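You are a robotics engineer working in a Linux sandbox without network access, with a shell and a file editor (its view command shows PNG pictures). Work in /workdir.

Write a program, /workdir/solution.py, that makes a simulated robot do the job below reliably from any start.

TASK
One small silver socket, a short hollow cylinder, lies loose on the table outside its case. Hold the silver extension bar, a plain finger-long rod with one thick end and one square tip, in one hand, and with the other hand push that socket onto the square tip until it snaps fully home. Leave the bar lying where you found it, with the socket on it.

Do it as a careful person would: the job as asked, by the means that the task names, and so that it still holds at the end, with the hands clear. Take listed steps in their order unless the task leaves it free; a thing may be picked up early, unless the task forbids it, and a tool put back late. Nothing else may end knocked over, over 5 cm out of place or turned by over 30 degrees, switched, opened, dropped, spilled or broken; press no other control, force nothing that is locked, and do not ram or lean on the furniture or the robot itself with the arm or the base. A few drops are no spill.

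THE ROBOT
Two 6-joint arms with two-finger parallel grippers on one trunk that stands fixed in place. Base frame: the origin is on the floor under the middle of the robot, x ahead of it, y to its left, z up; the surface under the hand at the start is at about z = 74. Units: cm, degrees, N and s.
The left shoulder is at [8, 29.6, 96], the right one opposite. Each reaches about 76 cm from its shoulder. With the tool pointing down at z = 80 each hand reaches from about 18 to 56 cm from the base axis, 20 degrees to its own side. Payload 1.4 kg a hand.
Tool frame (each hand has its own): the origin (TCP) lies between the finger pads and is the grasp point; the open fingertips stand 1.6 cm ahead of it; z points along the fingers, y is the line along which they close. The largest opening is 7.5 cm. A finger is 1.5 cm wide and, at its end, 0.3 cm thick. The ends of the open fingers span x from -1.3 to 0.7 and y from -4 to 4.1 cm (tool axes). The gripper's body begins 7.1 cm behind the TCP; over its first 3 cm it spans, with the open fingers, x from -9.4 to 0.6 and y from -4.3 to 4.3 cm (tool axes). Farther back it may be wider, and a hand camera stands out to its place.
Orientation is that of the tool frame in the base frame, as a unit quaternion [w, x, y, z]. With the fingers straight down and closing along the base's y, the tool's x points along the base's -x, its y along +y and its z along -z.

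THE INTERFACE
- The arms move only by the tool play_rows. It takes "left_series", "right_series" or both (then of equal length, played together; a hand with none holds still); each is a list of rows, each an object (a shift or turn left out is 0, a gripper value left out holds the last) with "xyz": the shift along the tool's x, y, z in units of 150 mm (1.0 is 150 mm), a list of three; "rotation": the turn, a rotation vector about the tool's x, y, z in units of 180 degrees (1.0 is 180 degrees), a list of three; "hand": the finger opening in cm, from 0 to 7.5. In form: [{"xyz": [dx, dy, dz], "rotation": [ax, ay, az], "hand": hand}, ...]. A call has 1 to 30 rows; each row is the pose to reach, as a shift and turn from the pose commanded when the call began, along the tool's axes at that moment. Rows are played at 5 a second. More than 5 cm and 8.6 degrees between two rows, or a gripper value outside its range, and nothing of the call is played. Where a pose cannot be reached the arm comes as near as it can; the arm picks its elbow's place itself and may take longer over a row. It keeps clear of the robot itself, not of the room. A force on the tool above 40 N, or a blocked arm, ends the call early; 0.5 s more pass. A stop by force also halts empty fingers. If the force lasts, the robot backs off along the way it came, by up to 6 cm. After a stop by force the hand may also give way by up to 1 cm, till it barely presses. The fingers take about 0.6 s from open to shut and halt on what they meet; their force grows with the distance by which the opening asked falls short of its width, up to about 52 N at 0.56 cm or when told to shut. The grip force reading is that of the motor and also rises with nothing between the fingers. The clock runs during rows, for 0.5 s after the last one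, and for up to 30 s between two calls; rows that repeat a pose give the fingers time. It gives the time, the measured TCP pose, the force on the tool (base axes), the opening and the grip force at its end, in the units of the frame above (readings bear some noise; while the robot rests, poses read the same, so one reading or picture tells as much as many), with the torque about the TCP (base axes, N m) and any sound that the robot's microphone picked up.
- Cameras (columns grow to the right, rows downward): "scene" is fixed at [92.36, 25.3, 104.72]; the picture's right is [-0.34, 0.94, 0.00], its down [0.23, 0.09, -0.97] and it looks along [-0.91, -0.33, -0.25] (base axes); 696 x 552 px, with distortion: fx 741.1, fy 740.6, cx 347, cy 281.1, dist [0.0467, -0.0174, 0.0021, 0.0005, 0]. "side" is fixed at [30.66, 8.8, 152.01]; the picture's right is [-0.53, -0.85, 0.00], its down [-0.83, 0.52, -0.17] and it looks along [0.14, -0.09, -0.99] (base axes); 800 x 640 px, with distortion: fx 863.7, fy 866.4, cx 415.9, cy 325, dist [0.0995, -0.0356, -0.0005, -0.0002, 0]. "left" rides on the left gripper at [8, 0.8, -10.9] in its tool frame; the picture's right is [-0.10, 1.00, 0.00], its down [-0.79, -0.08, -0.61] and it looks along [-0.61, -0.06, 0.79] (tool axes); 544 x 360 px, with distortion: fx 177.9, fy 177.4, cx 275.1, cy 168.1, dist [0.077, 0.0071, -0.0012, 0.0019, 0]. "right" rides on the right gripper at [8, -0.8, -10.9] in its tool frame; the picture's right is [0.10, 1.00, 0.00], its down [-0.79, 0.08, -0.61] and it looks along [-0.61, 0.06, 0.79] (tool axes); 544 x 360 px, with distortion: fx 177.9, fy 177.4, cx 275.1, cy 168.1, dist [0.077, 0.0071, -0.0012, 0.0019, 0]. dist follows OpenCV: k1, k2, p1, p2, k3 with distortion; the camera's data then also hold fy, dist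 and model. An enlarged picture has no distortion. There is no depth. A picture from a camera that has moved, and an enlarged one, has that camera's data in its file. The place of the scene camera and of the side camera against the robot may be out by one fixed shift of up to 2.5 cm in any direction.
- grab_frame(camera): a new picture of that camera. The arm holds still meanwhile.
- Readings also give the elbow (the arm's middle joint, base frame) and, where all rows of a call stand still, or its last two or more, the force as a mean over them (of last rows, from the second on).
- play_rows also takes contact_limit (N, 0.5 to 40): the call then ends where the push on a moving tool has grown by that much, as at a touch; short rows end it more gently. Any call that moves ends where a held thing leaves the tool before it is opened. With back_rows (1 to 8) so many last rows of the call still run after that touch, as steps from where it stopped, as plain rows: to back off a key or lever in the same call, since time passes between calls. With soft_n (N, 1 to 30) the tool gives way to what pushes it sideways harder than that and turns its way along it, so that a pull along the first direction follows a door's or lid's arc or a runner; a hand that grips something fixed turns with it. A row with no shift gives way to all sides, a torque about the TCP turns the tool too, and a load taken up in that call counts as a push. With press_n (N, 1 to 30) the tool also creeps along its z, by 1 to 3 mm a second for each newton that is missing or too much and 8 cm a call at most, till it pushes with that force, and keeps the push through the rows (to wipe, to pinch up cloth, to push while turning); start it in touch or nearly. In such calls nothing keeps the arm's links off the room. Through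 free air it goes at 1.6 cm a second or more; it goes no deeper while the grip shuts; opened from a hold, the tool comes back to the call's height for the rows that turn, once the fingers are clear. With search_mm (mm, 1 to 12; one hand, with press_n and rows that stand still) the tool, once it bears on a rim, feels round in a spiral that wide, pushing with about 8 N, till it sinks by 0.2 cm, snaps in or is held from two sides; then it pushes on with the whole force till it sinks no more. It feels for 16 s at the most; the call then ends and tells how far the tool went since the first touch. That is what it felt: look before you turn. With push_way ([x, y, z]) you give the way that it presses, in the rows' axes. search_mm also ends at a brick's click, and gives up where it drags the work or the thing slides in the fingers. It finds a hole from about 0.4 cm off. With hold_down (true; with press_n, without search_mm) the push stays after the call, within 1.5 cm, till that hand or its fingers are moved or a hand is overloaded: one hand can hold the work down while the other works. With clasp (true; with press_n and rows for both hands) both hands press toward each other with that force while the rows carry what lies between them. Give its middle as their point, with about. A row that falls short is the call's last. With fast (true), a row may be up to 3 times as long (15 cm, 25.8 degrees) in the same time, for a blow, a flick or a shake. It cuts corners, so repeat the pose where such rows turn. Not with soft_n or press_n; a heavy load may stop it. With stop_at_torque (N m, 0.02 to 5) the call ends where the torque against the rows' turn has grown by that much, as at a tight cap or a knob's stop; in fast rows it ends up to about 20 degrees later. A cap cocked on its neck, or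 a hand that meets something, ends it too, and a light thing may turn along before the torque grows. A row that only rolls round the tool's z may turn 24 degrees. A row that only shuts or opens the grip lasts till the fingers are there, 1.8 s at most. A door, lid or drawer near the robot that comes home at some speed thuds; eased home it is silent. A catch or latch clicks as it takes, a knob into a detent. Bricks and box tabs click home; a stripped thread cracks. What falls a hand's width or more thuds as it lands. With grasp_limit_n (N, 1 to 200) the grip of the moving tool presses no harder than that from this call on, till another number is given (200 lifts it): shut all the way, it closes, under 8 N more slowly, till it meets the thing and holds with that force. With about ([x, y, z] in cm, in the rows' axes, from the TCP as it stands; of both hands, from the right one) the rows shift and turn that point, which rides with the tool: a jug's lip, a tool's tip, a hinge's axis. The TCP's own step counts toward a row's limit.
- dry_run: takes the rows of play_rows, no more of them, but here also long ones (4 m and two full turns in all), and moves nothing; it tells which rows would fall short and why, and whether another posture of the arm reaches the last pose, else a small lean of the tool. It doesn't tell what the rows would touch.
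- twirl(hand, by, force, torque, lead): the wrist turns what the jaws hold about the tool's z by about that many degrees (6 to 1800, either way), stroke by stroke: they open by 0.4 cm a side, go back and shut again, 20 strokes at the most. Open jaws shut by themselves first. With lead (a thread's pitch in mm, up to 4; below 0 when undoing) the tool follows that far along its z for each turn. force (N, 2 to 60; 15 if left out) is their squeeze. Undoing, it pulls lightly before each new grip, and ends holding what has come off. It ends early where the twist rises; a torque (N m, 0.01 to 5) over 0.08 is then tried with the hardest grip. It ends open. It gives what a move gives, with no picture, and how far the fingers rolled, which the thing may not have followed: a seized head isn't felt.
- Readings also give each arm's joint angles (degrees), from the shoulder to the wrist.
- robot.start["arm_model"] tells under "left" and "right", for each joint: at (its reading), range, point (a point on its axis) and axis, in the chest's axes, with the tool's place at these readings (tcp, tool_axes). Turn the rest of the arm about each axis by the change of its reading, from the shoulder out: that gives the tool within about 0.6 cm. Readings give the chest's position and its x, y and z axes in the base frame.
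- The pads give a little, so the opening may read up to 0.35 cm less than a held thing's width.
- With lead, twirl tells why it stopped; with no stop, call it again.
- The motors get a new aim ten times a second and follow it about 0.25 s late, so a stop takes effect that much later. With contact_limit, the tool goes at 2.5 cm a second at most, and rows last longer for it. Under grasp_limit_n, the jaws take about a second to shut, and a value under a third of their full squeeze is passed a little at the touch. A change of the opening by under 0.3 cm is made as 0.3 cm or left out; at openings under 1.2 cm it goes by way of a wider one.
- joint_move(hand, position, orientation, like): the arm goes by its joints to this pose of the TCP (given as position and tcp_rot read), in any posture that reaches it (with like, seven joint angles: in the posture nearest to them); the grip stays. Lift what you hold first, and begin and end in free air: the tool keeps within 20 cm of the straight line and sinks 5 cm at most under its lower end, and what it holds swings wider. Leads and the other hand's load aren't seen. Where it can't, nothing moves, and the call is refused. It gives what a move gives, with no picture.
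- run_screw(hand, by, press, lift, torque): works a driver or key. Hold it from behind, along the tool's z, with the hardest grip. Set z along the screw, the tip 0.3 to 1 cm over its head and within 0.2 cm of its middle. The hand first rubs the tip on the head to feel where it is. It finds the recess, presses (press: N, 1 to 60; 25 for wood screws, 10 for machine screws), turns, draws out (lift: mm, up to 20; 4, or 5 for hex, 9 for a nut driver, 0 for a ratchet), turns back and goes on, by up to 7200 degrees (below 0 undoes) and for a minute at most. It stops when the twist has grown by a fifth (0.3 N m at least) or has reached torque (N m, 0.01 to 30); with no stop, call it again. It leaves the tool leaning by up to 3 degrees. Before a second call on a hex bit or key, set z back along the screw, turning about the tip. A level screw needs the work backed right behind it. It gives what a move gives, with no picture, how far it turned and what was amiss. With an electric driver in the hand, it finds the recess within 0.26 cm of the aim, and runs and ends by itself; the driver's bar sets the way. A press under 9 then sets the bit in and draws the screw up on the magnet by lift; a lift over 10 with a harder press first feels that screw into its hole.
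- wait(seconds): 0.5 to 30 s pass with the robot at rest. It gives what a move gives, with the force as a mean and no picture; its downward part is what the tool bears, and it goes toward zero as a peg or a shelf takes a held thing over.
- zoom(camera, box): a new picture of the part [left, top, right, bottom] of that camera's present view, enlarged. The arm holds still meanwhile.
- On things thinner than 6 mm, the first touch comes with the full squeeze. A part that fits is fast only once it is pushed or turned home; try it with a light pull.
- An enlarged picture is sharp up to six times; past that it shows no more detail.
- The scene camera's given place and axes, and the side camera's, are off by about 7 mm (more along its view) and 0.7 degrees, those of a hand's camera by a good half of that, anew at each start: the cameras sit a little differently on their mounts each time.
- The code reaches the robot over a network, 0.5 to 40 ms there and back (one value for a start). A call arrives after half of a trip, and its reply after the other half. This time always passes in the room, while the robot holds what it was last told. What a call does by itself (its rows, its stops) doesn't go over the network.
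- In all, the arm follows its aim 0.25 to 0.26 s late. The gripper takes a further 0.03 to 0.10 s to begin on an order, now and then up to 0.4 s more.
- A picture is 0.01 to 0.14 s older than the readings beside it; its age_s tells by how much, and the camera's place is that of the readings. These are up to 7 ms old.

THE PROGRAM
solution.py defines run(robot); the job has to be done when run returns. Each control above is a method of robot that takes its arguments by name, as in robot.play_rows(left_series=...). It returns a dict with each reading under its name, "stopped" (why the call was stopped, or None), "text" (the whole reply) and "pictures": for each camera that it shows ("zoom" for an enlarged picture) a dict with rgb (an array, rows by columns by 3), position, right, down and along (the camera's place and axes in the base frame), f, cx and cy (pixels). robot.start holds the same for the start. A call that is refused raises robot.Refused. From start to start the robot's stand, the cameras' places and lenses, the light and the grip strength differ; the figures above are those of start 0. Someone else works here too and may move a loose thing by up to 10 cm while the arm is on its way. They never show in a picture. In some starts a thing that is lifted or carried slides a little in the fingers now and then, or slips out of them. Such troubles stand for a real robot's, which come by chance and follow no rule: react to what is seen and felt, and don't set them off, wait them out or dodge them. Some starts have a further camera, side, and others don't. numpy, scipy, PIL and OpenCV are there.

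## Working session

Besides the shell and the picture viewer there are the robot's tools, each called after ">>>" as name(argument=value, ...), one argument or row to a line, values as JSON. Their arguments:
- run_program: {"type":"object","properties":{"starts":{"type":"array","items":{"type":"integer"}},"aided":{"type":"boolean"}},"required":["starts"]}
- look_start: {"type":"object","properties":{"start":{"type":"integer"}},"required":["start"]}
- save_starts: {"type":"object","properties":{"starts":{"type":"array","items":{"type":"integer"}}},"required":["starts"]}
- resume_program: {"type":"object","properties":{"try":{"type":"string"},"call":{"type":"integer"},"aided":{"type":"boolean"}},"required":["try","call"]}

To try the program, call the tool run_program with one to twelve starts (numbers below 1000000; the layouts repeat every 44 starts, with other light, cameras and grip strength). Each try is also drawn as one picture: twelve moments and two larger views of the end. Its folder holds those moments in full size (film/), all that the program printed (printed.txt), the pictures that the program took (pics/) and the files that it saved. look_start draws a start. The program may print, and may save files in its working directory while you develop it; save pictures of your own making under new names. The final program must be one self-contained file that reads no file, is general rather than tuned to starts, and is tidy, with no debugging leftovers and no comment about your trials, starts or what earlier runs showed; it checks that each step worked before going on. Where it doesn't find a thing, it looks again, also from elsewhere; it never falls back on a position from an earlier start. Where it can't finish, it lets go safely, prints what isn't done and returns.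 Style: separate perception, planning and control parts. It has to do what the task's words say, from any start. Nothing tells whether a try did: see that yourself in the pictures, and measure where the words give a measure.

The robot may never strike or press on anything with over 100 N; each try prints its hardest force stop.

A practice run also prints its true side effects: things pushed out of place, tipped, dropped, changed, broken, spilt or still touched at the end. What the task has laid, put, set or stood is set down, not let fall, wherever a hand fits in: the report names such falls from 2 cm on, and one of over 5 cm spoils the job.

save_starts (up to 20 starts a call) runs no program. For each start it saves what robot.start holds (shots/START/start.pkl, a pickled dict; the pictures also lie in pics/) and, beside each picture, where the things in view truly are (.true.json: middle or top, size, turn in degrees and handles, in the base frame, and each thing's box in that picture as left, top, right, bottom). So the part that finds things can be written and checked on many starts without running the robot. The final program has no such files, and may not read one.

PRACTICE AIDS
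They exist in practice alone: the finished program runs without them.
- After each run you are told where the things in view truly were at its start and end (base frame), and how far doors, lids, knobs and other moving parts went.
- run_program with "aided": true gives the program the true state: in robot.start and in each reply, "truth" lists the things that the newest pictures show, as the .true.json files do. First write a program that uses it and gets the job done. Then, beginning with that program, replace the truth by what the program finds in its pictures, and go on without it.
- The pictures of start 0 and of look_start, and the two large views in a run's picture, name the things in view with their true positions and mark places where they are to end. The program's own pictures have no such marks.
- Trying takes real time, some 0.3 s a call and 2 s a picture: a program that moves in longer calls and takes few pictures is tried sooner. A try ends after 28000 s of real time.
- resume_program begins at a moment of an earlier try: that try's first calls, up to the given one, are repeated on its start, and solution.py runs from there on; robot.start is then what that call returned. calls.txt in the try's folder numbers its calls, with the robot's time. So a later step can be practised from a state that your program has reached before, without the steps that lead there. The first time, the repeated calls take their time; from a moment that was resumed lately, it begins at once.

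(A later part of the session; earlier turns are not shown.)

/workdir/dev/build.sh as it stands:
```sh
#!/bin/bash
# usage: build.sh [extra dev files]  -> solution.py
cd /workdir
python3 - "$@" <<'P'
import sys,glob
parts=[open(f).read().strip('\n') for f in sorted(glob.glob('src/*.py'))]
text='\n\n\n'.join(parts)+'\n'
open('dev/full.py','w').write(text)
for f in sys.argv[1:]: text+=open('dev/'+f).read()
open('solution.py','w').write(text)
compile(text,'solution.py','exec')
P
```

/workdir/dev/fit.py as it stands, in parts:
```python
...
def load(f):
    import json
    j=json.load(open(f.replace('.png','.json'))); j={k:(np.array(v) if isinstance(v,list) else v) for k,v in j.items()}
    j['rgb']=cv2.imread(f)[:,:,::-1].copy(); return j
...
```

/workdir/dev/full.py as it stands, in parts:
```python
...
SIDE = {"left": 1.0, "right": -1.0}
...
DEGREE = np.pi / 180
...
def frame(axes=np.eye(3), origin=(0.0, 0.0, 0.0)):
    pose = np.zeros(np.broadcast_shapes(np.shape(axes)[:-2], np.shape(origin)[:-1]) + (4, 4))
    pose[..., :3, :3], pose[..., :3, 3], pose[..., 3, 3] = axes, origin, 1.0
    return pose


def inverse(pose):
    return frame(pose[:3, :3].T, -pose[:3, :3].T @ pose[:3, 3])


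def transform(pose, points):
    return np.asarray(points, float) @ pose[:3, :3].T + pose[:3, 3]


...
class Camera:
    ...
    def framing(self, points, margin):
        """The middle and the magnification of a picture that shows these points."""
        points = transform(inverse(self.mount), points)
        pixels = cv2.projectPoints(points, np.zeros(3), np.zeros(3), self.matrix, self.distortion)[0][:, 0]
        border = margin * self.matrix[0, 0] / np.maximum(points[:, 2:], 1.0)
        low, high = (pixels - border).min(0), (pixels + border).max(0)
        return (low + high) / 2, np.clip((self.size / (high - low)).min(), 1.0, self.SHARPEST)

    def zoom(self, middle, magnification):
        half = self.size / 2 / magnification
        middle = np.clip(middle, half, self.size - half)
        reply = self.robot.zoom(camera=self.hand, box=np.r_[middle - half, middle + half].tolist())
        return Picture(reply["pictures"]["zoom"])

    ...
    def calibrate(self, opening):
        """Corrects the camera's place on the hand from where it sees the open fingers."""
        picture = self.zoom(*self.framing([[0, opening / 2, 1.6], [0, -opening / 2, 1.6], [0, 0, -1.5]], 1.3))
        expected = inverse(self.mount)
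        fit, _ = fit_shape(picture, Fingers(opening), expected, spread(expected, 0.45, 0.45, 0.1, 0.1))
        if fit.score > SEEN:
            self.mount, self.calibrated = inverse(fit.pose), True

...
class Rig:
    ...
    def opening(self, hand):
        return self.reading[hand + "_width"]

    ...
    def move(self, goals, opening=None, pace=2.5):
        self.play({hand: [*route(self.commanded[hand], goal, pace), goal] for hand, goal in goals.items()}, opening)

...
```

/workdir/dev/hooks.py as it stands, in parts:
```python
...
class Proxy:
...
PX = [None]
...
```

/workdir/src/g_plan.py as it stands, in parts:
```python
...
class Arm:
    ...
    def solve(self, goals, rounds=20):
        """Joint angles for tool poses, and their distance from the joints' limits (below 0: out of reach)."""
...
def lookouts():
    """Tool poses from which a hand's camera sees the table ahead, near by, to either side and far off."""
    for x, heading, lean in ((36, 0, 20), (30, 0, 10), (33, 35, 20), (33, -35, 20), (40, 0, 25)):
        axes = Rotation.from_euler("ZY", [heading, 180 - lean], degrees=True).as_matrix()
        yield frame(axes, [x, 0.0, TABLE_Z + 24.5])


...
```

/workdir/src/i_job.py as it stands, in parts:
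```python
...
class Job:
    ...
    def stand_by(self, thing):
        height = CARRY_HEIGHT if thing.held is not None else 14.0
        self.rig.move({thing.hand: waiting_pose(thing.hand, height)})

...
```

View /tmp/a.png

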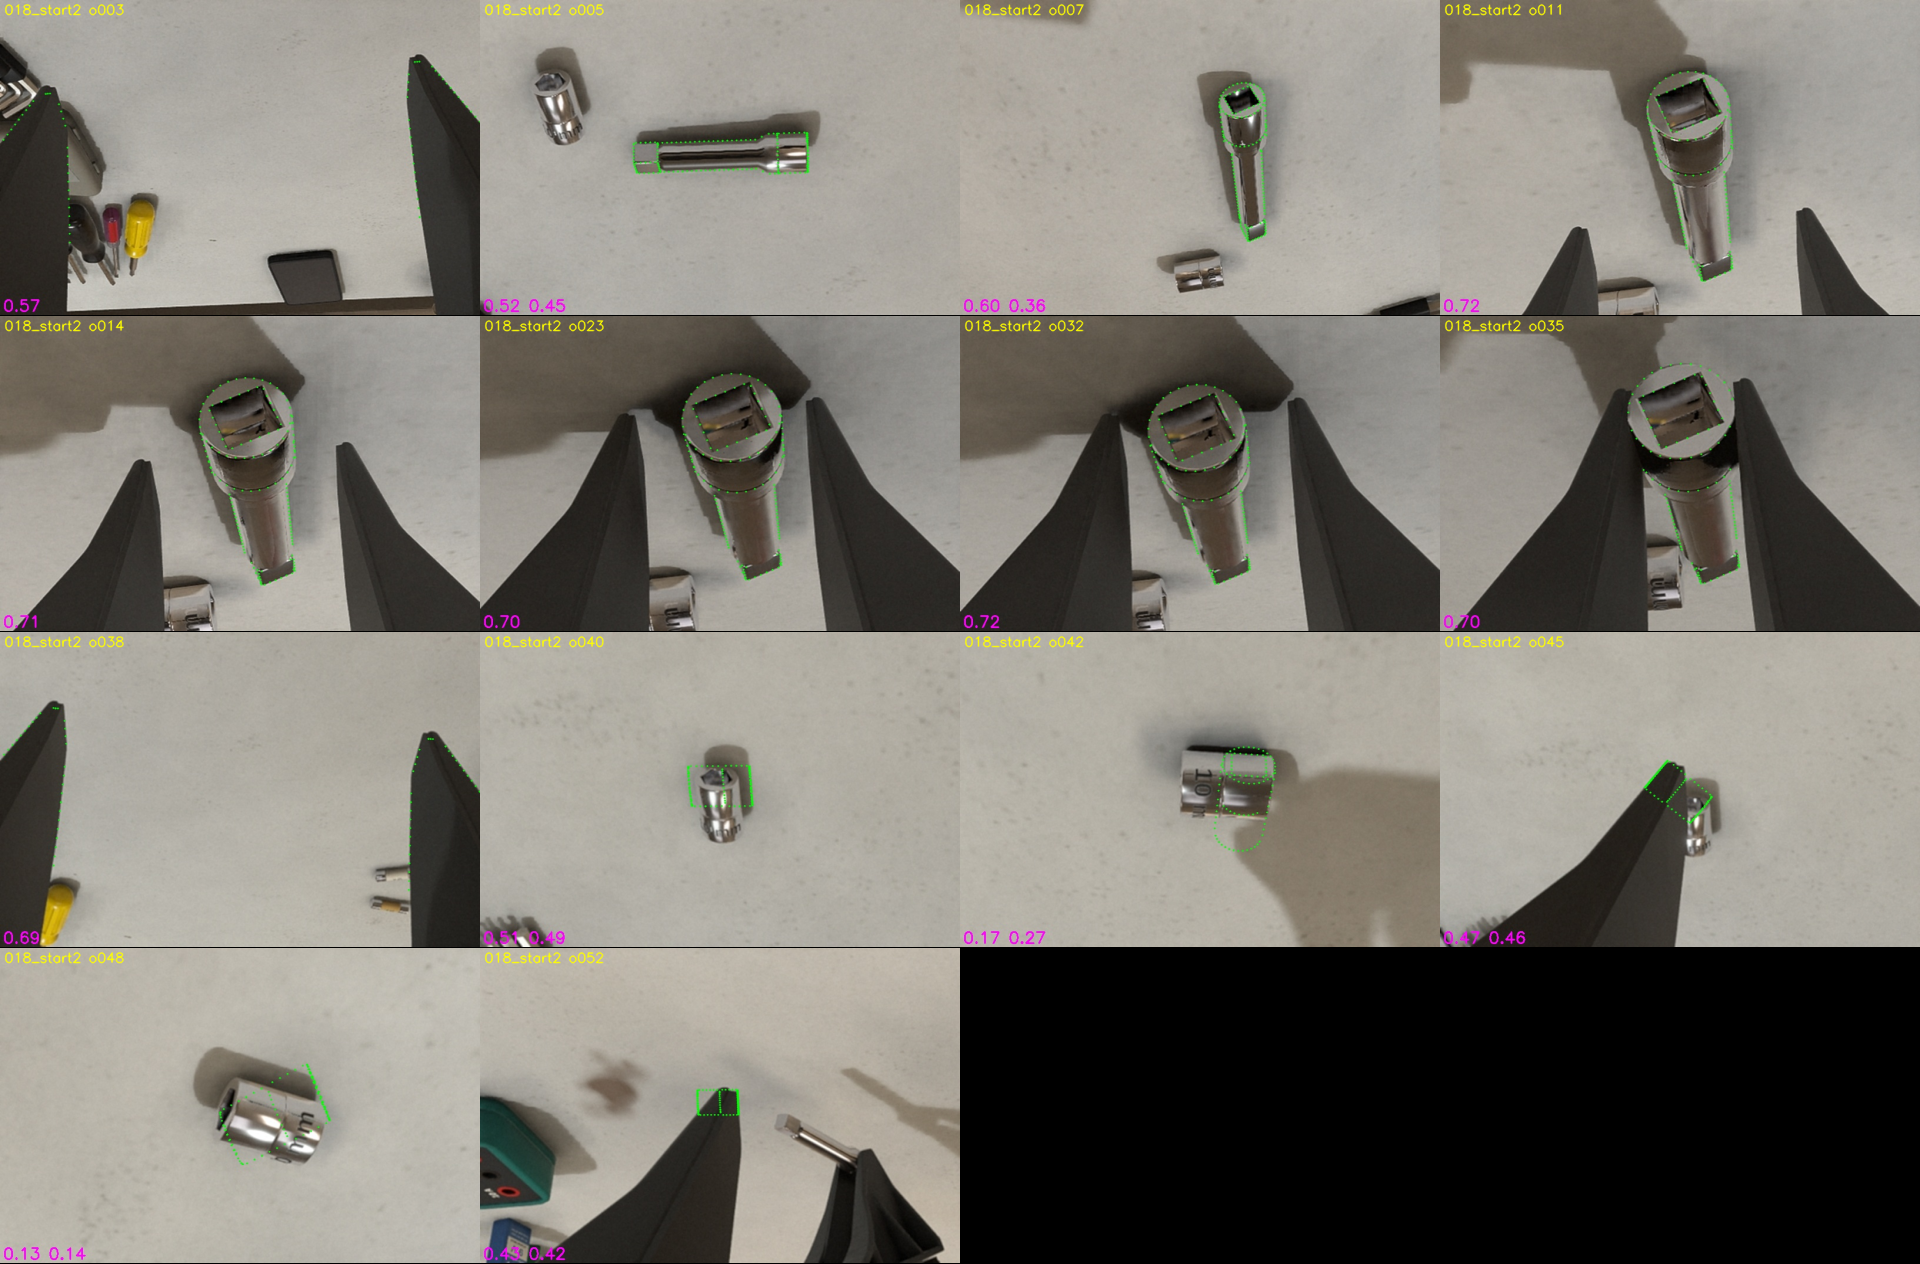

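```bash
cd /workdir && cat > dev/collect.py <<'E'
def run(robot):
    PX[0] = px = Proxy(robot); job = Job(px); rig = job.rig; out = []
    for t in robot.start['truth']:
        if t['name'] in ('extension bar', '10 mm socket'): px.truth[t['name']] = t
    rng = np.random.default_rng(int(abs(robot.start['left_position'][0]) * 100))
    for thing, other in ((job.bar, job.socket), (job.socket, job.bar)):
        job.stand_by(other); hand = thing.hand; cam = job.cameras[hand]
        views = [next(lookouts())]
        for k in range(2):
            while True:
                c = np.array(px.truth['10 mm socket']['centre']); a = rng.uniform(-130, 30) * SIDE[hand]
                axes = Rotation.from_euler('ZY', [a, 160], degrees=True).as_matrix(); d = rng.uniform(4, 16)
                G = frame(axes, [c[0] - d * np.cos(a * DEGREE) + rng.normal(0, 2), c[1] - d * np.sin(a * DEGREE) + rng.normal(0, 2), 96])
                if rig.arms[hand].solve(G)[1] > 3: break
            views.append(G)
        for G in views:
            rig.move({hand: G}, 7.5, 3.5)
            if not cam.calibrated: cam.calibrate(rig.opening(hand))
            tool = rig.tool(hand); wide = cam.zoom([cam.matrix[0, 2], 0.0], 2.5)
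            mid = (np.array(px.truth['10 mm socket']['centre']) * 2 + px.truth['extension bar']['centre']) / 3
            near = cam.zoom(cam.framing(transform(inverse(tool), [mid]), 1)[0], 6)
            out.append(dict(hand=hand, tool=tool, mount=cam.mount, truth=dict(px.truth), wide=dict(rgb=wide.rgb, f=wide.focal, cx=wide.centre[0], cy=wide.centre[1]), near=dict(rgb=near.rgb, f=near.focal, cx=near.centre[0], cy=near.centre[1])))
    pickle.dump(out, open('views.pkl', 'wb'))
E
dev/build.sh hooks.py collect.py
```

```text
(no output)
```

>>> run_program(
  starts=[3,4,5,6,7,8,9,10],
  aided=true,
)

```text
start 3: the program ran to its end; ended at 28 s after 22 calls; force stops 0; side effects: none; picture: runs/019_start3/film.png
truly, at the start (base frame, cm): extension bar middle [53.0, 1.2, 74.7], turned 0.0 degrees; 10 mm socket middle [49.7, -5.0, 74.8], turned -90.0 degrees; multimeter dial middle [63.6, 31.0, 77.9], turned to -60.0 degrees (shut -60.0, open 60.0); multimeter middle [65.0, 31.0, 75.7], turned -90.0 degrees; 2.1 mm hex key middle [59.8, -19.6, 74.4], turned -170.0 degrees; 2.2 mm hex key middle [61.6, -17.0, 75.7], turned -74.0 degrees; 2 mm hex key middle [61.7, -17.2, 75.7], turned -74.0 degrees; 2.5 mm hex key middle [61.7, -16.5, 75.7], turned -74.0 degrees; 3 mm hex key middle [61.7, -15.9, 75.7], turned -74.0 degrees; 1.5 mm hex key middle [61.8, -17.6, 75.7], turned -74.0 degrees; 1.3 mm hex key middle [61.8, -17.9, 75.7], turned -74.0 degrees; wall switch middle [53.7, -37.1, 75.6], turned -98.0 degrees; 4 mm hex key middle [60.8, -19.0, 74.2], turned 8.0 degrees; red test probe middle [54.1, -38.8, 77.3], turned 155.0 degrees; hex key holder middle [63.0, -15.3, 74.9], turned -74.0 degrees; 4.5 mm hex key middle [62.7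, -16.6, 75.2], turned -74.0 degrees
truly, at the end (base frame, cm): extension bar middle [53.0, 1.2, 74.7], turned 0.0 degrees; 10 mm socket middle [49.7, -5.0, 74.8], turned -90.0 degrees; 3 mm hex key middle [61.7, -15.9, 75.7], turned -74.0 degrees; 2.5 mm hex key middle [61.7, -16.5, 75.7], turned -74.0 degrees; 2.2 mm hex key middle [61.6, -17.0, 75.7], turned -74.0 degrees; 2 mm hex key middle [61.7, -17.2, 75.7], turned -74.0 degrees; 2.1 mm hex key middle [59.8, -19.6, 74.4], turned -170.0 degrees; 1.5 mm hex key middle [61.8, -17.6, 75.7], turned -74.0 degrees; 1.3 mm hex key middle [61.8, -17.9, 75.7], turned -74.0 degrees; hex key holder middle [63.0, -15.3, 74.9], turned -74.0 degrees; 6 mm hex key middle [62.8, -15.0, 75.2], turned -74.0 degrees; 5 mm hex key middle [62.8, -15.9, 75.2], turned -74.0 degrees; 4.5 mm hex key middle [62.7, -16.6, 75.2], turned -74.0 degrees; 4 mm hex key middle [60.8, -19.0, 74.2], turned 8.0 degrees; 3.5 mm hex key middle [62.8, -17.8, 75.2], turned -74.0 degrees; multimeter dial middle [63.6, 31.0, 77.9], turned to -60.0 degrees (shut -60.0, open 60.0)
truly, parts that move: multimeter dial turns from -60 (shut) to 60 (open) degrees: -60 at the start, -60 to -60 on the way, -60 at the end

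start 4: the program ran to its end; ended at 24 s after 22 calls; force stops 0; side effects: none; picture: runs/019_start4/film.png
truly, at the start (base frame, cm): extension bar middle [48.0, 1.2, 74.7], turned 0.0 degrees; 10 mm socket middle [44.7, -5.0, 74.8], turned -90.0 degrees; multimeter dial middle [58.6, 31.0, 77.9], turned to -60.0 degrees (shut -60.0, open 60.0); multimeter middle [60.0, 31.0, 75.7], turned -90.0 degrees; 2.1 mm hex key middle [54.8, -19.6, 74.4], turned -170.0 degrees; 3 mm hex key middle [56.7, -15.9, 75.7], turned -74.0 degrees; 2.5 mm hex key middle [56.7, -16.5, 75.7], turned -74.0 degrees; 2.2 mm hex key middle [56.6, -17.0, 75.7], turned -74.0 degrees; 2 mm hex key middle [56.7, -17.2, 75.7], turned -74.0 degrees; 1.5 mm hex key middle [56.8, -17.6, 75.7], turned -74.0 degrees; 1.3 mm hex key middle [56.8, -17.9, 75.7], turned -74.0 degrees; hex key holder middle [58.0, -15.3, 74.9], turned -74.0 degrees; 6 mm hex key middle [57.8, -15.0, 75.2], turned -74.0 degrees; 5 mm hex key middle [57.8, -15.9, 75.2], turned -74.0 degrees; 4.5 mm hex key middle [57.7, -16.6, 75.2], turned -74.0 degrees; 4 mm hex key middle [55.8, -19.0, 74.2], turned 8.0 degrees
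truly, at the end (base frame, cm): extension bar middle [48.0, 1.2, 74.7], turned 0.0 degrees; 10 mm socket middle [44.7, -5.0, 74.8], turned -90.0 degrees; 2.1 mm hex key middle [54.8, -19.6, 74.4], turned -170.0 degrees; 2.2 mm hex key middle [56.6, -17.0, 75.7], turned -74.0 degrees; 2 mm hex key middle [56.7, -17.2, 75.7], turned -74.0 degrees; 2.5 mm hex key middle [56.7, -16.5, 75.7], turned -74.0 degrees; 3 mm hex key middle [56.7, -15.9, 75.7], turned -74.0 degrees; 1.5 mm hex key middle [56.8, -17.6, 75.7], turned -74.0 degrees; 1.3 mm hex key middle [56.8, -17.9, 75.7], turned -74.0 degrees; multimeter dial middle [58.6, 31.0, 77.9], turned to -60.0 degrees (shut -60.0, open 60.0); 4 mm hex key middle [55.8, -19.0, 74.2], turned 8.0 degrees; hex key holder middle [58.0, -15.3, 74.9], turned -74.0 degrees; 4.5 mm hex key middle [57.7, -16.6, 75.2], turned -74.0 degrees; 3.5 mm hex key middle [57.8, -17.8, 75.2], turned -74.0 degrees; 5 mm hex key middle [57.8, -15.9, 75.2], turned -74.0 degrees; 6 mm hex key middle [57.8, -15.0, 75.2], turned -74.0 degrees
truly, parts that move: multimeter dial turns from -60 (shut) to 60 (open) degrees: -60 at the start, -60 to -60 on the way, -60 at the end; wall switch toggle turns from -26 (shut) to 26 (open) degrees: -26 at the start, -26 to -26 on the way, -26 at the end

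start 5: the program ran to its end; ended at 29 s after 22 calls; force stops 0; side effects: none; picture: runs/019_start5/film.png
truly, at the start (base frame, cm): extension bar middle [53.0, 6.2, 74.7], turned 0.0 degrees; 10 mm socket middle [49.7, 0.0, 74.8], turned -90.0 degrees; 2.2 mm hex key middle [61.6, -12.0, 75.7], turned -74.0 degrees; 2.5 mm hex key middle [61.7, -11.5, 75.7], turned -74.0 degrees; 3 mm hex key middle [61.7, -10.9, 75.7], turned -74.0 degrees; 4 mm hex key middle [60.8, -14.0, 74.2], turned 8.0 degrees; hex key holder middle [63.0, -10.3, 74.9], turned -74.0 degrees; wall switch middle [53.7, -32.1, 75.6], turned -98.0 degrees; 4.5 mm hex key middle [62.7, -11.6, 75.2], turned -74.0 degrees; 5 mm hex key middle [62.8, -10.9, 75.2], turned -74.0 degrees; red test probe middle [54.1, -33.8, 77.3], turned 155.0 degrees; 6 mm hex key middle [62.8, -10.0, 75.2], turned -74.0 degrees; red test lead middle [57.0, -33.7, 76.5]; black test lead middle [56.4, -33.3, 74.7]; spare lead with a bare end middle [60.6, -31.9, 76.7]; black lead plug middle [61.9, -31.1, 74.4], turned 80.0 degrees
truly, at the end (base frame, cm): extension bar middle [53.0, 6.2, 74.7], turned 0.0 degrees; 10 mm socket middle [49.7, 0.0, 74.8], turned -90.0 degrees; 2.1 mm hex key middle [59.8, -14.6, 74.4], turned -170.0 degrees; 2.2 mm hex key middle [61.6, -12.0, 75.7], turned -74.0 degrees; 2 mm hex key middle [61.7, -12.2, 75.7], turned -74.0 degrees; 2.5 mm hex key middle [61.7, -11.5, 75.7], turned -74.0 degrees; 3 mm hex key middle [61.7, -10.9, 75.7], turned -74.0 degrees; 1.5 mm hex key middle [61.8, -12.6, 75.7], turned -74.0 degrees; 1.3 mm hex key middle [61.8, -12.9, 75.7], turned -74.0 degrees; 4 mm hex key middle [60.8, -14.0, 74.2], turned 8.0 degrees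; hex key holder middle [63.0, -10.3, 74.9], turned -74.0 degrees; 4.5 mm hex key middle [62.7, -11.6, 75.2], turned -74.0 degrees; 3.5 mm hex key middle [62.8, -12.8, 75.2], turned -74.0 degrees; 5 mm hex key middle [62.8, -10.9, 75.2], turned -74.0 degrees; 6 mm hex key middle [62.8, -10.0, 75.2], turned -74.0 degrees; wall switch middle [53.7, -32.1, 75.6], turned -98.0 degrees
truly, parts that move: multimeter dial turns from -60 (shut) to 60 (open) degrees: -60 at the start, -60 to -60 on the way, -60 at the end; socket case lid turns from 0 (shut) to 165 (open) degrees: -0 at the start, -0 to -0 on the way, -0 at the end

start 6: the program ran to its end; ended at 27 s after 22 calls; force stops 0; side effects: none; picture: runs/019_start6/film.png
truly, at the start (base frame, cm): extension bar middle [53.0, -3.8, 74.7], turned 0.0 degrees; 10 mm socket middle [49.7, -10.0, 74.8], turned -90.0 degrees; multimeter dial middle [63.6, 26.0, 77.9], turned to -60.0 degrees (shut -60.0, open 60.0); 2.1 mm hex key middle [59.8, -24.6, 74.4], turned -170.0 degrees; 3 mm hex key middle [61.7, -20.9, 75.7], turned -74.0 degrees; 2.5 mm hex key middle [61.7, -21.5, 75.7], turned -74.0 degrees; 2.2 mm hex key middle [61.6, -22.0, 75.7], turned -74.0 degrees; 2 mm hex key middle [61.7, -22.2, 75.7], turned -74.0 degrees; 1.5 mm hex key middle [61.8, -22.6, 75.7], turned -74.0 degrees; 1.3 mm hex key middle [61.8, -22.9, 75.7], turned -74.0 degrees; multimeter middle [65.0, 26.0, 75.7], turned -90.0 degrees; 4 mm hex key middle [60.8, -24.0, 74.2], turned 8.0 degrees; hex key holder middle [63.0, -20.3, 74.9], turned -74.0 degrees; 4.5 mm hex key middle [62.7, -21.6, 75.2], turned -74.0 degrees; 6 mm hex key middle [62.8, -20.0, 75.2], turned -74.0 degrees; 5 mm hex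 key middle [62.8, -20.9, 75.2], turned -74.0 degrees
truly, at the end (base frame, cm): extension bar middle [53.0, -3.8, 74.7], turned 0.0 degrees; 10 mm socket middle [49.7, -10.0, 74.8], turned -90.0 degrees; multimeter dial middle [63.6, 26.0, 77.9], turned to -60.0 degrees (shut -60.0, open 60.0); 2.1 mm hex key middle [59.8, -24.6, 74.4], turned -170.0 degrees; 3 mm hex key middle [61.7, -20.9, 75.7], turned -74.0 degrees; 2.5 mm hex key middle [61.7, -21.5, 75.7], turned -74.0 degrees; 2.2 mm hex key middle [61.6, -22.0, 75.7], turned -74.0 degrees; 2 mm hex key middle [61.7, -22.2, 75.7], turned -74.0 degrees; 1.5 mm hex key middle [61.8, -22.6, 75.7], turned -74.0 degrees; 1.3 mm hex key middle [61.8, -22.9, 75.7], turned -74.0 degrees; hex key holder middle [63.0, -20.3, 74.9], turned -74.0 degrees; 6 mm hex key middle [62.8, -20.0, 75.2], turned -74.0 degrees; 5 mm hex key middle [62.8, -20.9, 75.2], turned -74.0 degrees; multimeter middle [65.0, 26.0, 75.7], turned -90.0 degrees; 4.5 mm hex key middle [62.7, -21.6, 75.2], turned -74.0 degrees; 4 mm hex key middle [60.8, -24.0, 74.2], turned 8.0 degrees
truly, parts that move: multimeter dial turns from -60 (shut) to 60 (open) degrees: -60 at the start, -60 to -60 on the way, -60 at the end

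start 7: the program ran to its end; ended at 29 s after 22 calls; force stops 0; side effects: none; picture: runs/019_start7/film.png
truly, at the start (base frame, cm): extension bar middle [53.0, 1.2, 74.7], turned 0.0 degrees; 10 mm socket middle [49.7, -5.0, 74.8], turned -90.0 degrees; multimeter dial middle [63.6, 31.0, 77.9], turned to -60.0 degrees (shut -60.0, open 60.0); multimeter middle [65.0, 31.0, 75.7], turned -90.0 degrees; 2.1 mm hex key middle [59.8, -19.6, 74.4], turned -170.0 degrees; 3 mm hex key middle [61.7, -15.9, 75.7], turned -74.0 degrees; 2.2 mm hex key middle [61.6, -17.0, 75.7], turned -74.0 degrees; 2.5 mm hex key middle [61.7, -16.5, 75.7], turned -74.0 degrees; 2 mm hex key middle [61.7, -17.2, 75.7], turned -74.0 degrees; 1.5 mm hex key middle [61.8, -17.6, 75.7], turned -74.0 degrees; 1.3 mm hex key middle [61.8, -17.9, 75.7], turned -74.0 degrees; 4 mm hex key middle [60.8, -19.0, 74.2], turned 8.0 degrees; hex key holder middle [63.0, -15.3, 74.9], turned -74.0 degrees; 4.5 mm hex key middle [62.7, -16.6, 75.2], turned -74.0 degrees; 5 mm hex key middle [62.8, -15.9, 75.2], turned -74.0 degrees; 6 mm hex key middle [62.8, -15.0, 75.2], turned -74.0 degrees
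truly, at the end (base frame, cm): extension bar middle [53.0, 1.2, 74.7], turned 0.0 degrees; 10 mm socket middle [49.7, -5.0, 74.8], turned -90.0 degrees; 3 mm hex key middle [61.7, -15.9, 75.7], turned -74.0 degrees; 2.5 mm hex key middle [61.7, -16.5, 75.7], turned -74.0 degrees; 2.2 mm hex key middle [61.6, -17.0, 75.7], turned -74.0 degrees; 2 mm hex key middle [61.7, -17.2, 75.7], turned -74.0 degrees; 1.5 mm hex key middle [61.8, -17.6, 75.7], turned -74.0 degrees; 1.3 mm hex key middle [61.8, -17.9, 75.7], turned -74.0 degrees; 2.1 mm hex key middle [59.8, -19.6, 74.4], turned -170.0 degrees; hex key holder middle [63.0, -15.3, 74.9], turned -74.0 degrees; 4.5 mm hex key middle [62.7, -16.6, 75.2], turned -74.0 degrees; 5 mm hex key middle [62.8, -15.9, 75.2], turned -74.0 degrees; 6 mm hex key middle [62.8, -15.0, 75.2], turned -74.0 degrees; 4 mm hex key middle [60.8, -19.0, 74.2], turned 8.0 degrees; 3.5 mm hex key middle [62.8, -17.8, 75.2], turned -74.0 degrees; wall switch toggle middle [52.3, -36.4, 75.6], turned to -26.0 degrees (shut -26.0, open 26.0)
truly, parts that move: multimeter dial turns from -60 (shut) to 60 (open) degrees: -60 at the start, -60 to -60 on the way, -60 at the end; wall switch toggle turns from -26 (shut) to 26 (open) degrees: -26 at the start, -26 to -26 on the way, -26 at the end

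start 8: the program ran to its end; ended at 27 s after 22 calls; force stops 0; side effects: none; picture: runs/019_start8/film.png
truly, at the start (base frame, cm): extension bar middle [48.0, 1.2, 74.7], turned 0.0 degrees; 10 mm socket middle [44.7, -5.0, 74.8], turned -90.0 degrees; 2.1 mm hex key middle [54.8, -19.6, 74.4], turned -170.0 degrees; 3 mm hex key middle [56.7, -15.9, 75.7], turned -74.0 degrees; 2.5 mm hex key middle [56.7, -16.5, 75.7], turned -74.0 degrees; 2.2 mm hex key middle [56.6, -17.0, 75.7], turned -74.0 degrees; 2 mm hex key middle [56.7, -17.2, 75.7], turned -74.0 degrees; 1.5 mm hex key middle [56.8, -17.6, 75.7], turned -74.0 degrees; 1.3 mm hex key middle [56.8, -17.9, 75.7], turned -74.0 degrees; hex key holder middle [58.0, -15.3, 74.9], turned -74.0 degrees; 4 mm hex key middle [55.8, -19.0, 74.2], turned 8.0 degrees; 6 mm hex key middle [57.8, -15.0, 75.2], turned -74.0 degrees; 5 mm hex key middle [57.8, -15.9, 75.2], turned -74.0 degrees; 4.5 mm hex key middle [57.7, -16.6, 75.2], turned -74.0 degrees; 3.5 mm hex key middle [57.8, -17.8, 75.2], turned -74.0 degrees; wall switch middle [48.7, -37.1, 75.6], turned -98.0 degrees
truly, at the end (base frame, cm): extension bar middle [48.0, 1.2, 74.7], turned 0.0 degrees; 10 mm socket middle [44.7, -5.0, 74.8], turned -90.0 degrees; 3 mm hex key middle [56.7, -15.9, 75.7], turned -74.0 degrees; 2.5 mm hex key middle [56.7, -16.5, 75.7], turned -74.0 degrees; 2.2 mm hex key middle [56.6, -17.0, 75.7], turned -74.0 degrees; 2 mm hex key middle [56.7, -17.2, 75.7], turned -74.0 degrees; 1.5 mm hex key middle [56.8, -17.6, 75.7], turned -74.0 degrees; 1.3 mm hex key middle [56.8, -17.9, 75.7], turned -74.0 degrees; 2.1 mm hex key middle [54.8, -19.6, 74.4], turned -170.0 degrees;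 6 mm hex key middle [57.8, -15.0, 75.2], turned -74.0 degrees; hex key holder middle [58.0, -15.3, 74.9], turned -74.0 degrees; 5 mm hex key middle [57.8, -15.9, 75.2], turned -74.0 degrees; 4.5 mm hex key middle [57.7, -16.6, 75.2], turned -74.0 degrees; 3.5 mm hex key middle [57.8, -17.8, 75.2], turned -74.0 degrees; 4 mm hex key middle [55.8, -19.0, 74.2], turned 8.0 degrees; multimeter dial middle [58.6, 31.0, 77.9], turned to -60.0 degrees (shut -60.0, open 60.0)
truly, parts that move: multimeter dial turns from -60 (shut) to 60 (open) degrees: -60 at the start, -60 to -60 on the way, -60 at the end

start 9: the program ran to its end; ended at 27 s after 22 calls; force stops 0; side effects: none; picture: runs/019_start9/film.png
truly, at the start (base frame, cm): extension bar middle [53.0, 6.2, 74.7], turned 0.0 degrees; 10 mm socket middle [49.7, 0.0, 74.8], turned -90.0 degrees; 3 mm hex key middle [61.7, -10.9, 75.7], turned -74.0 degrees; 2.2 mm hex key middle [61.6, -12.0, 75.7], turned -74.0 degrees; 2.5 mm hex key middle [61.7, -11.5, 75.7], turned -74.0 degrees; 2 mm hex key middle [61.7, -12.2, 75.7], turned -74.0 degrees; 1.5 mm hex key middle [61.8, -12.6, 75.7], turned -74.0 degrees; 1.3 mm hex key middle [61.8, -12.9, 75.7], turned -74.0 degrees; 4 mm hex key middle [60.8, -14.0, 74.2], turned 8.0 degrees; hex key holder middle [63.0, -10.3, 74.9], turned -74.0 degrees; wall switch middle [53.7, -32.1, 75.6], turned -98.0 degrees; 4.5 mm hex key middle [62.7, -11.6, 75.2], turned -74.0 degrees; 5 mm hex key middle [62.8, -10.9, 75.2], turned -74.0 degrees; 6 mm hex key middle [62.8, -10.0, 75.2], turned -74.0 degrees; 3.5 mm hex key middle [62.8, -12.8, 75.2], turned -74.0 degrees; red test probe middle [54.1, -33.8, 77.3], turned 155.0 degrees
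truly, at the end (base frame, cm): extension bar middle [53.0, 6.2, 74.7], turned 0.0 degrees; 10 mm socket middle [49.7, 0.0, 74.8], turned -90.0 degrees; 3 mm hex key middle [61.7, -10.9, 75.7], turned -74.0 degrees; 2.5 mm hex key middle [61.7, -11.5, 75.7], turned -74.0 degrees; multimeter dial middle [63.6, 36.0, 77.9], turned to -60.0 degrees (shut -60.0, open 60.0); 2.2 mm hex key middle [61.6, -12.0, 75.7], turned -74.0 degrees; 2 mm hex key middle [61.7, -12.2, 75.7], turned -74.0 degrees; 1.5 mm hex key middle [61.8, -12.6, 75.7], turned -74.0 degrees; 1.3 mm hex key middle [61.8, -12.9, 75.7], turned -74.0 degrees; hex key holder middle [63.0, -10.3, 74.9], turned -74.0 degrees; 6 mm hex key middle [62.8, -10.0, 75.2], turned -74.0 degrees; 5 mm hex key middle [62.8, -10.9, 75.2], turned -74.0 degrees; 4.5 mm hex key middle [62.7, -11.6, 75.2], turned -74.0 degrees; 4 mm hex key middle [60.8, -14.0, 74.2], turned 8.0 degrees; 3.5 mm hex key middle [62.8, -12.8, 75.2], turned -74.0 degrees; multimeter middle [65.0, 36.0, 75.7], turned -90.0 degrees
truly, parts that move: multimeter dial turns from -60 (shut) to 60 (open) degrees: -60 at the start, -60 to -60 on the way, -60 at the end

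start 10: the program ran to its end; ended at 26 s after 22 calls; force stops 0; side effects: none; picture: runs/019_start10/film.png
truly, at the start (base frame, cm): extension bar middle [53.0, -3.8, 74.7], turned 0.0 degrees; 10 mm socket middle [49.7, -10.0, 74.8], turned -90.0 degrees; 2.1 mm hex key middle [59.8, -24.6, 74.4], turned -170.0 degrees; 3 mm hex key middle [61.7, -20.9, 75.7], turned -74.0 degrees; 2.2 mm hex key middle [61.6, -22.0, 75.7], turned -74.0 degrees; 2.5 mm hex key middle [61.7, -21.5, 75.7], turned -74.0 degrees; 2 mm hex key middle [61.7, -22.2, 75.7], turned -74.0 degrees; 1.5 mm hex key middle [61.8, -22.6, 75.7], turned -74.0 degrees; 1.3 mm hex key middle [61.8, -22.9, 75.7], turned -74.0 degrees; 4 mm hex key middle [60.8, -24.0, 74.2], turned 8.0 degrees; hex key holder middle [63.0, -20.3, 74.9], turned -74.0 degrees; 4.5 mm hex key middle [62.7, -21.6, 75.2], turned -74.0 degrees; 5 mm hex key middle [62.8, -20.9, 75.2], turned -74.0 degrees; 6 mm hex key middle [62.8, -20.0, 75.2], turned -74.0 degrees; 3.5 mm hex key middle [62.8, -22.8, 75.2], turned -74.0 degrees; wall switch toggle middle [52.3, -41.4, 75.6], turned to -26.0 degrees (shut -26.0, open 26.0)
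truly, at the end (base frame, cm): extension bar middle [53.0, -3.8, 74.7], turned 0.0 degrees; 10 mm socket middle [49.7, -10.0, 74.8], turned -90.0 degrees; 3 mm hex key middle [61.7, -20.9, 75.7], turned -74.0 degrees; 2.5 mm hex key middle [61.7, -21.5, 75.7], turned -74.0 degrees; 2.2 mm hex key middle [61.6, -22.0, 75.7], turned -74.0 degrees; 2 mm hex key middle [61.7, -22.2, 75.7], turned -74.0 degrees; 2.1 mm hex key middle [59.8, -24.6, 74.4], turned -170.0 degrees; 1.5 mm hex key middle [61.8, -22.6, 75.7], turned -74.0 degrees; 1.3 mm hex key middle [61.8, -22.9, 75.7], turned -74.0 degrees; hex key holder middle [63.0, -20.3, 74.9], turned -74.0 degrees; 6 mm hex key middle [62.8, -20.0, 75.2], turned -74.0 degrees; 4.5 mm hex key middle [62.7, -21.6, 75.2], turned -74.0 degrees; 5 mm hex key middle [62.8, -20.9, 75.2], turned -74.0 degrees; 4 mm hex key middle [60.8, -24.0, 74.2], turned 8.0 degrees; 3.5 mm hex key middle [62.8, -22.8, 75.2], turned -74.0 degrees; multimeter dial middle [63.6, 26.0, 77.9], turned to -60.0 degrees (shut -60.0, open 60.0)
truly, parts that move: wall switch toggle turns from -26 (shut) to 26 (open) degrees: -26 at the start, -26 to -26 on the way, -26 at the end; multimeter dial turns from -60 (shut) to 60 (open) degrees: -60 at the start, -60 to -60 on the way, -60 at the end
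```

```bash
cd /workdir && grep -h fingers runs/019_*/log.txt | cut -c1-70 && python3 - <<'E'
import pickle,glob,cv2,numpy as np
V=[v for f in sorted(glob.glob('runs/019_*/views.pkl')) for v in pickle.load(open(f,'rb'))]
ims=[cv2.resize(v['near']['rgb'][...,::-1],(326,216),interpolation=cv2.INTER_AREA) for v in V[:30]]
ims+=[cv2.resize(v['wide']['rgb'][...,::-1],(326,216),interpolation=cv2.INTER_AREA) for v in V[0:18:3]]
cv2.imwrite('/tmp/a.png',np.vstack([np.hstack(ims[i:i+6]) for i in range(0,36,6)]))
E
```

```text
  fit #3 fingers 0.55 roll 0 d [-0.24  0.16 -0.32] [0.  0.  0.1] cpu 0
  fit #14 fingers 0.63 roll 0 d [-0.3   0.03 -0.28] [-0.  0. -0.] cpu 
  fit #3 fingers 0.67 roll 0 d [ 0.19 -0.1   0.34] [-0. -0. -0.] cpu 0
  fit #14 fingers 0.59 roll 0 d [-0.25  0.12  0.06] [ 0.  0. -0.] cpu 
  fit #3 fingers 0.55 roll 0 d [ 0.07  0.09 -0.44] [-0.  0.  0.] cpu 0
  fit #14 fingers 0.52 roll 0 d [-0.33  0.29 -0.7 ] [-0. -0. -0.] cpu 
  fit #3 fingers 0.60 roll 0 d [-0.07  0.45  0.21] [0. 0. 0.] cpu 0.0
  fit #14 fingers 0.71 roll 0 d [-0.22 -0.39  0.48] [0. 0. 0.] cpu 0.0
  fit #3 fingers 0.61 roll 0 d [ 0.01 -0.04 -0.31] [-0. -0.  0.] cpu 0
  fit #14 fingers 0.59 roll 0 d [ 0.05  0.45 -0.33] [-0. -0. -0.] cpu 
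  fit #3 fingers 0.54 roll 0 d [-0.09  0.01 -0.14] [-0. -0. -0.] cpu 0
  fit #14 fingers 0.47 roll 0 d [ 0.18 -0.11 -0.87] [-0. -0. -0.] cpu 
  fit #3 fingers 0.59 roll 0 d [-0.08  0.33 -0.09] [0. 0. 0.] cpu 0.0
  fit #14 fingers 0.56 roll 0 d [-0.21  0.34 -0.41] [-0. -0. -0.] cpu 
  fit #3 fingers 0.61 roll 0 d [-0.22  0.13  0.03] [0. 0. 0.] cpu 0.0
  fit #14 fingers 0.55 roll 0 d [ 0.19  0.09 -0.32] [ 0. -0. -0.] cpu 
```

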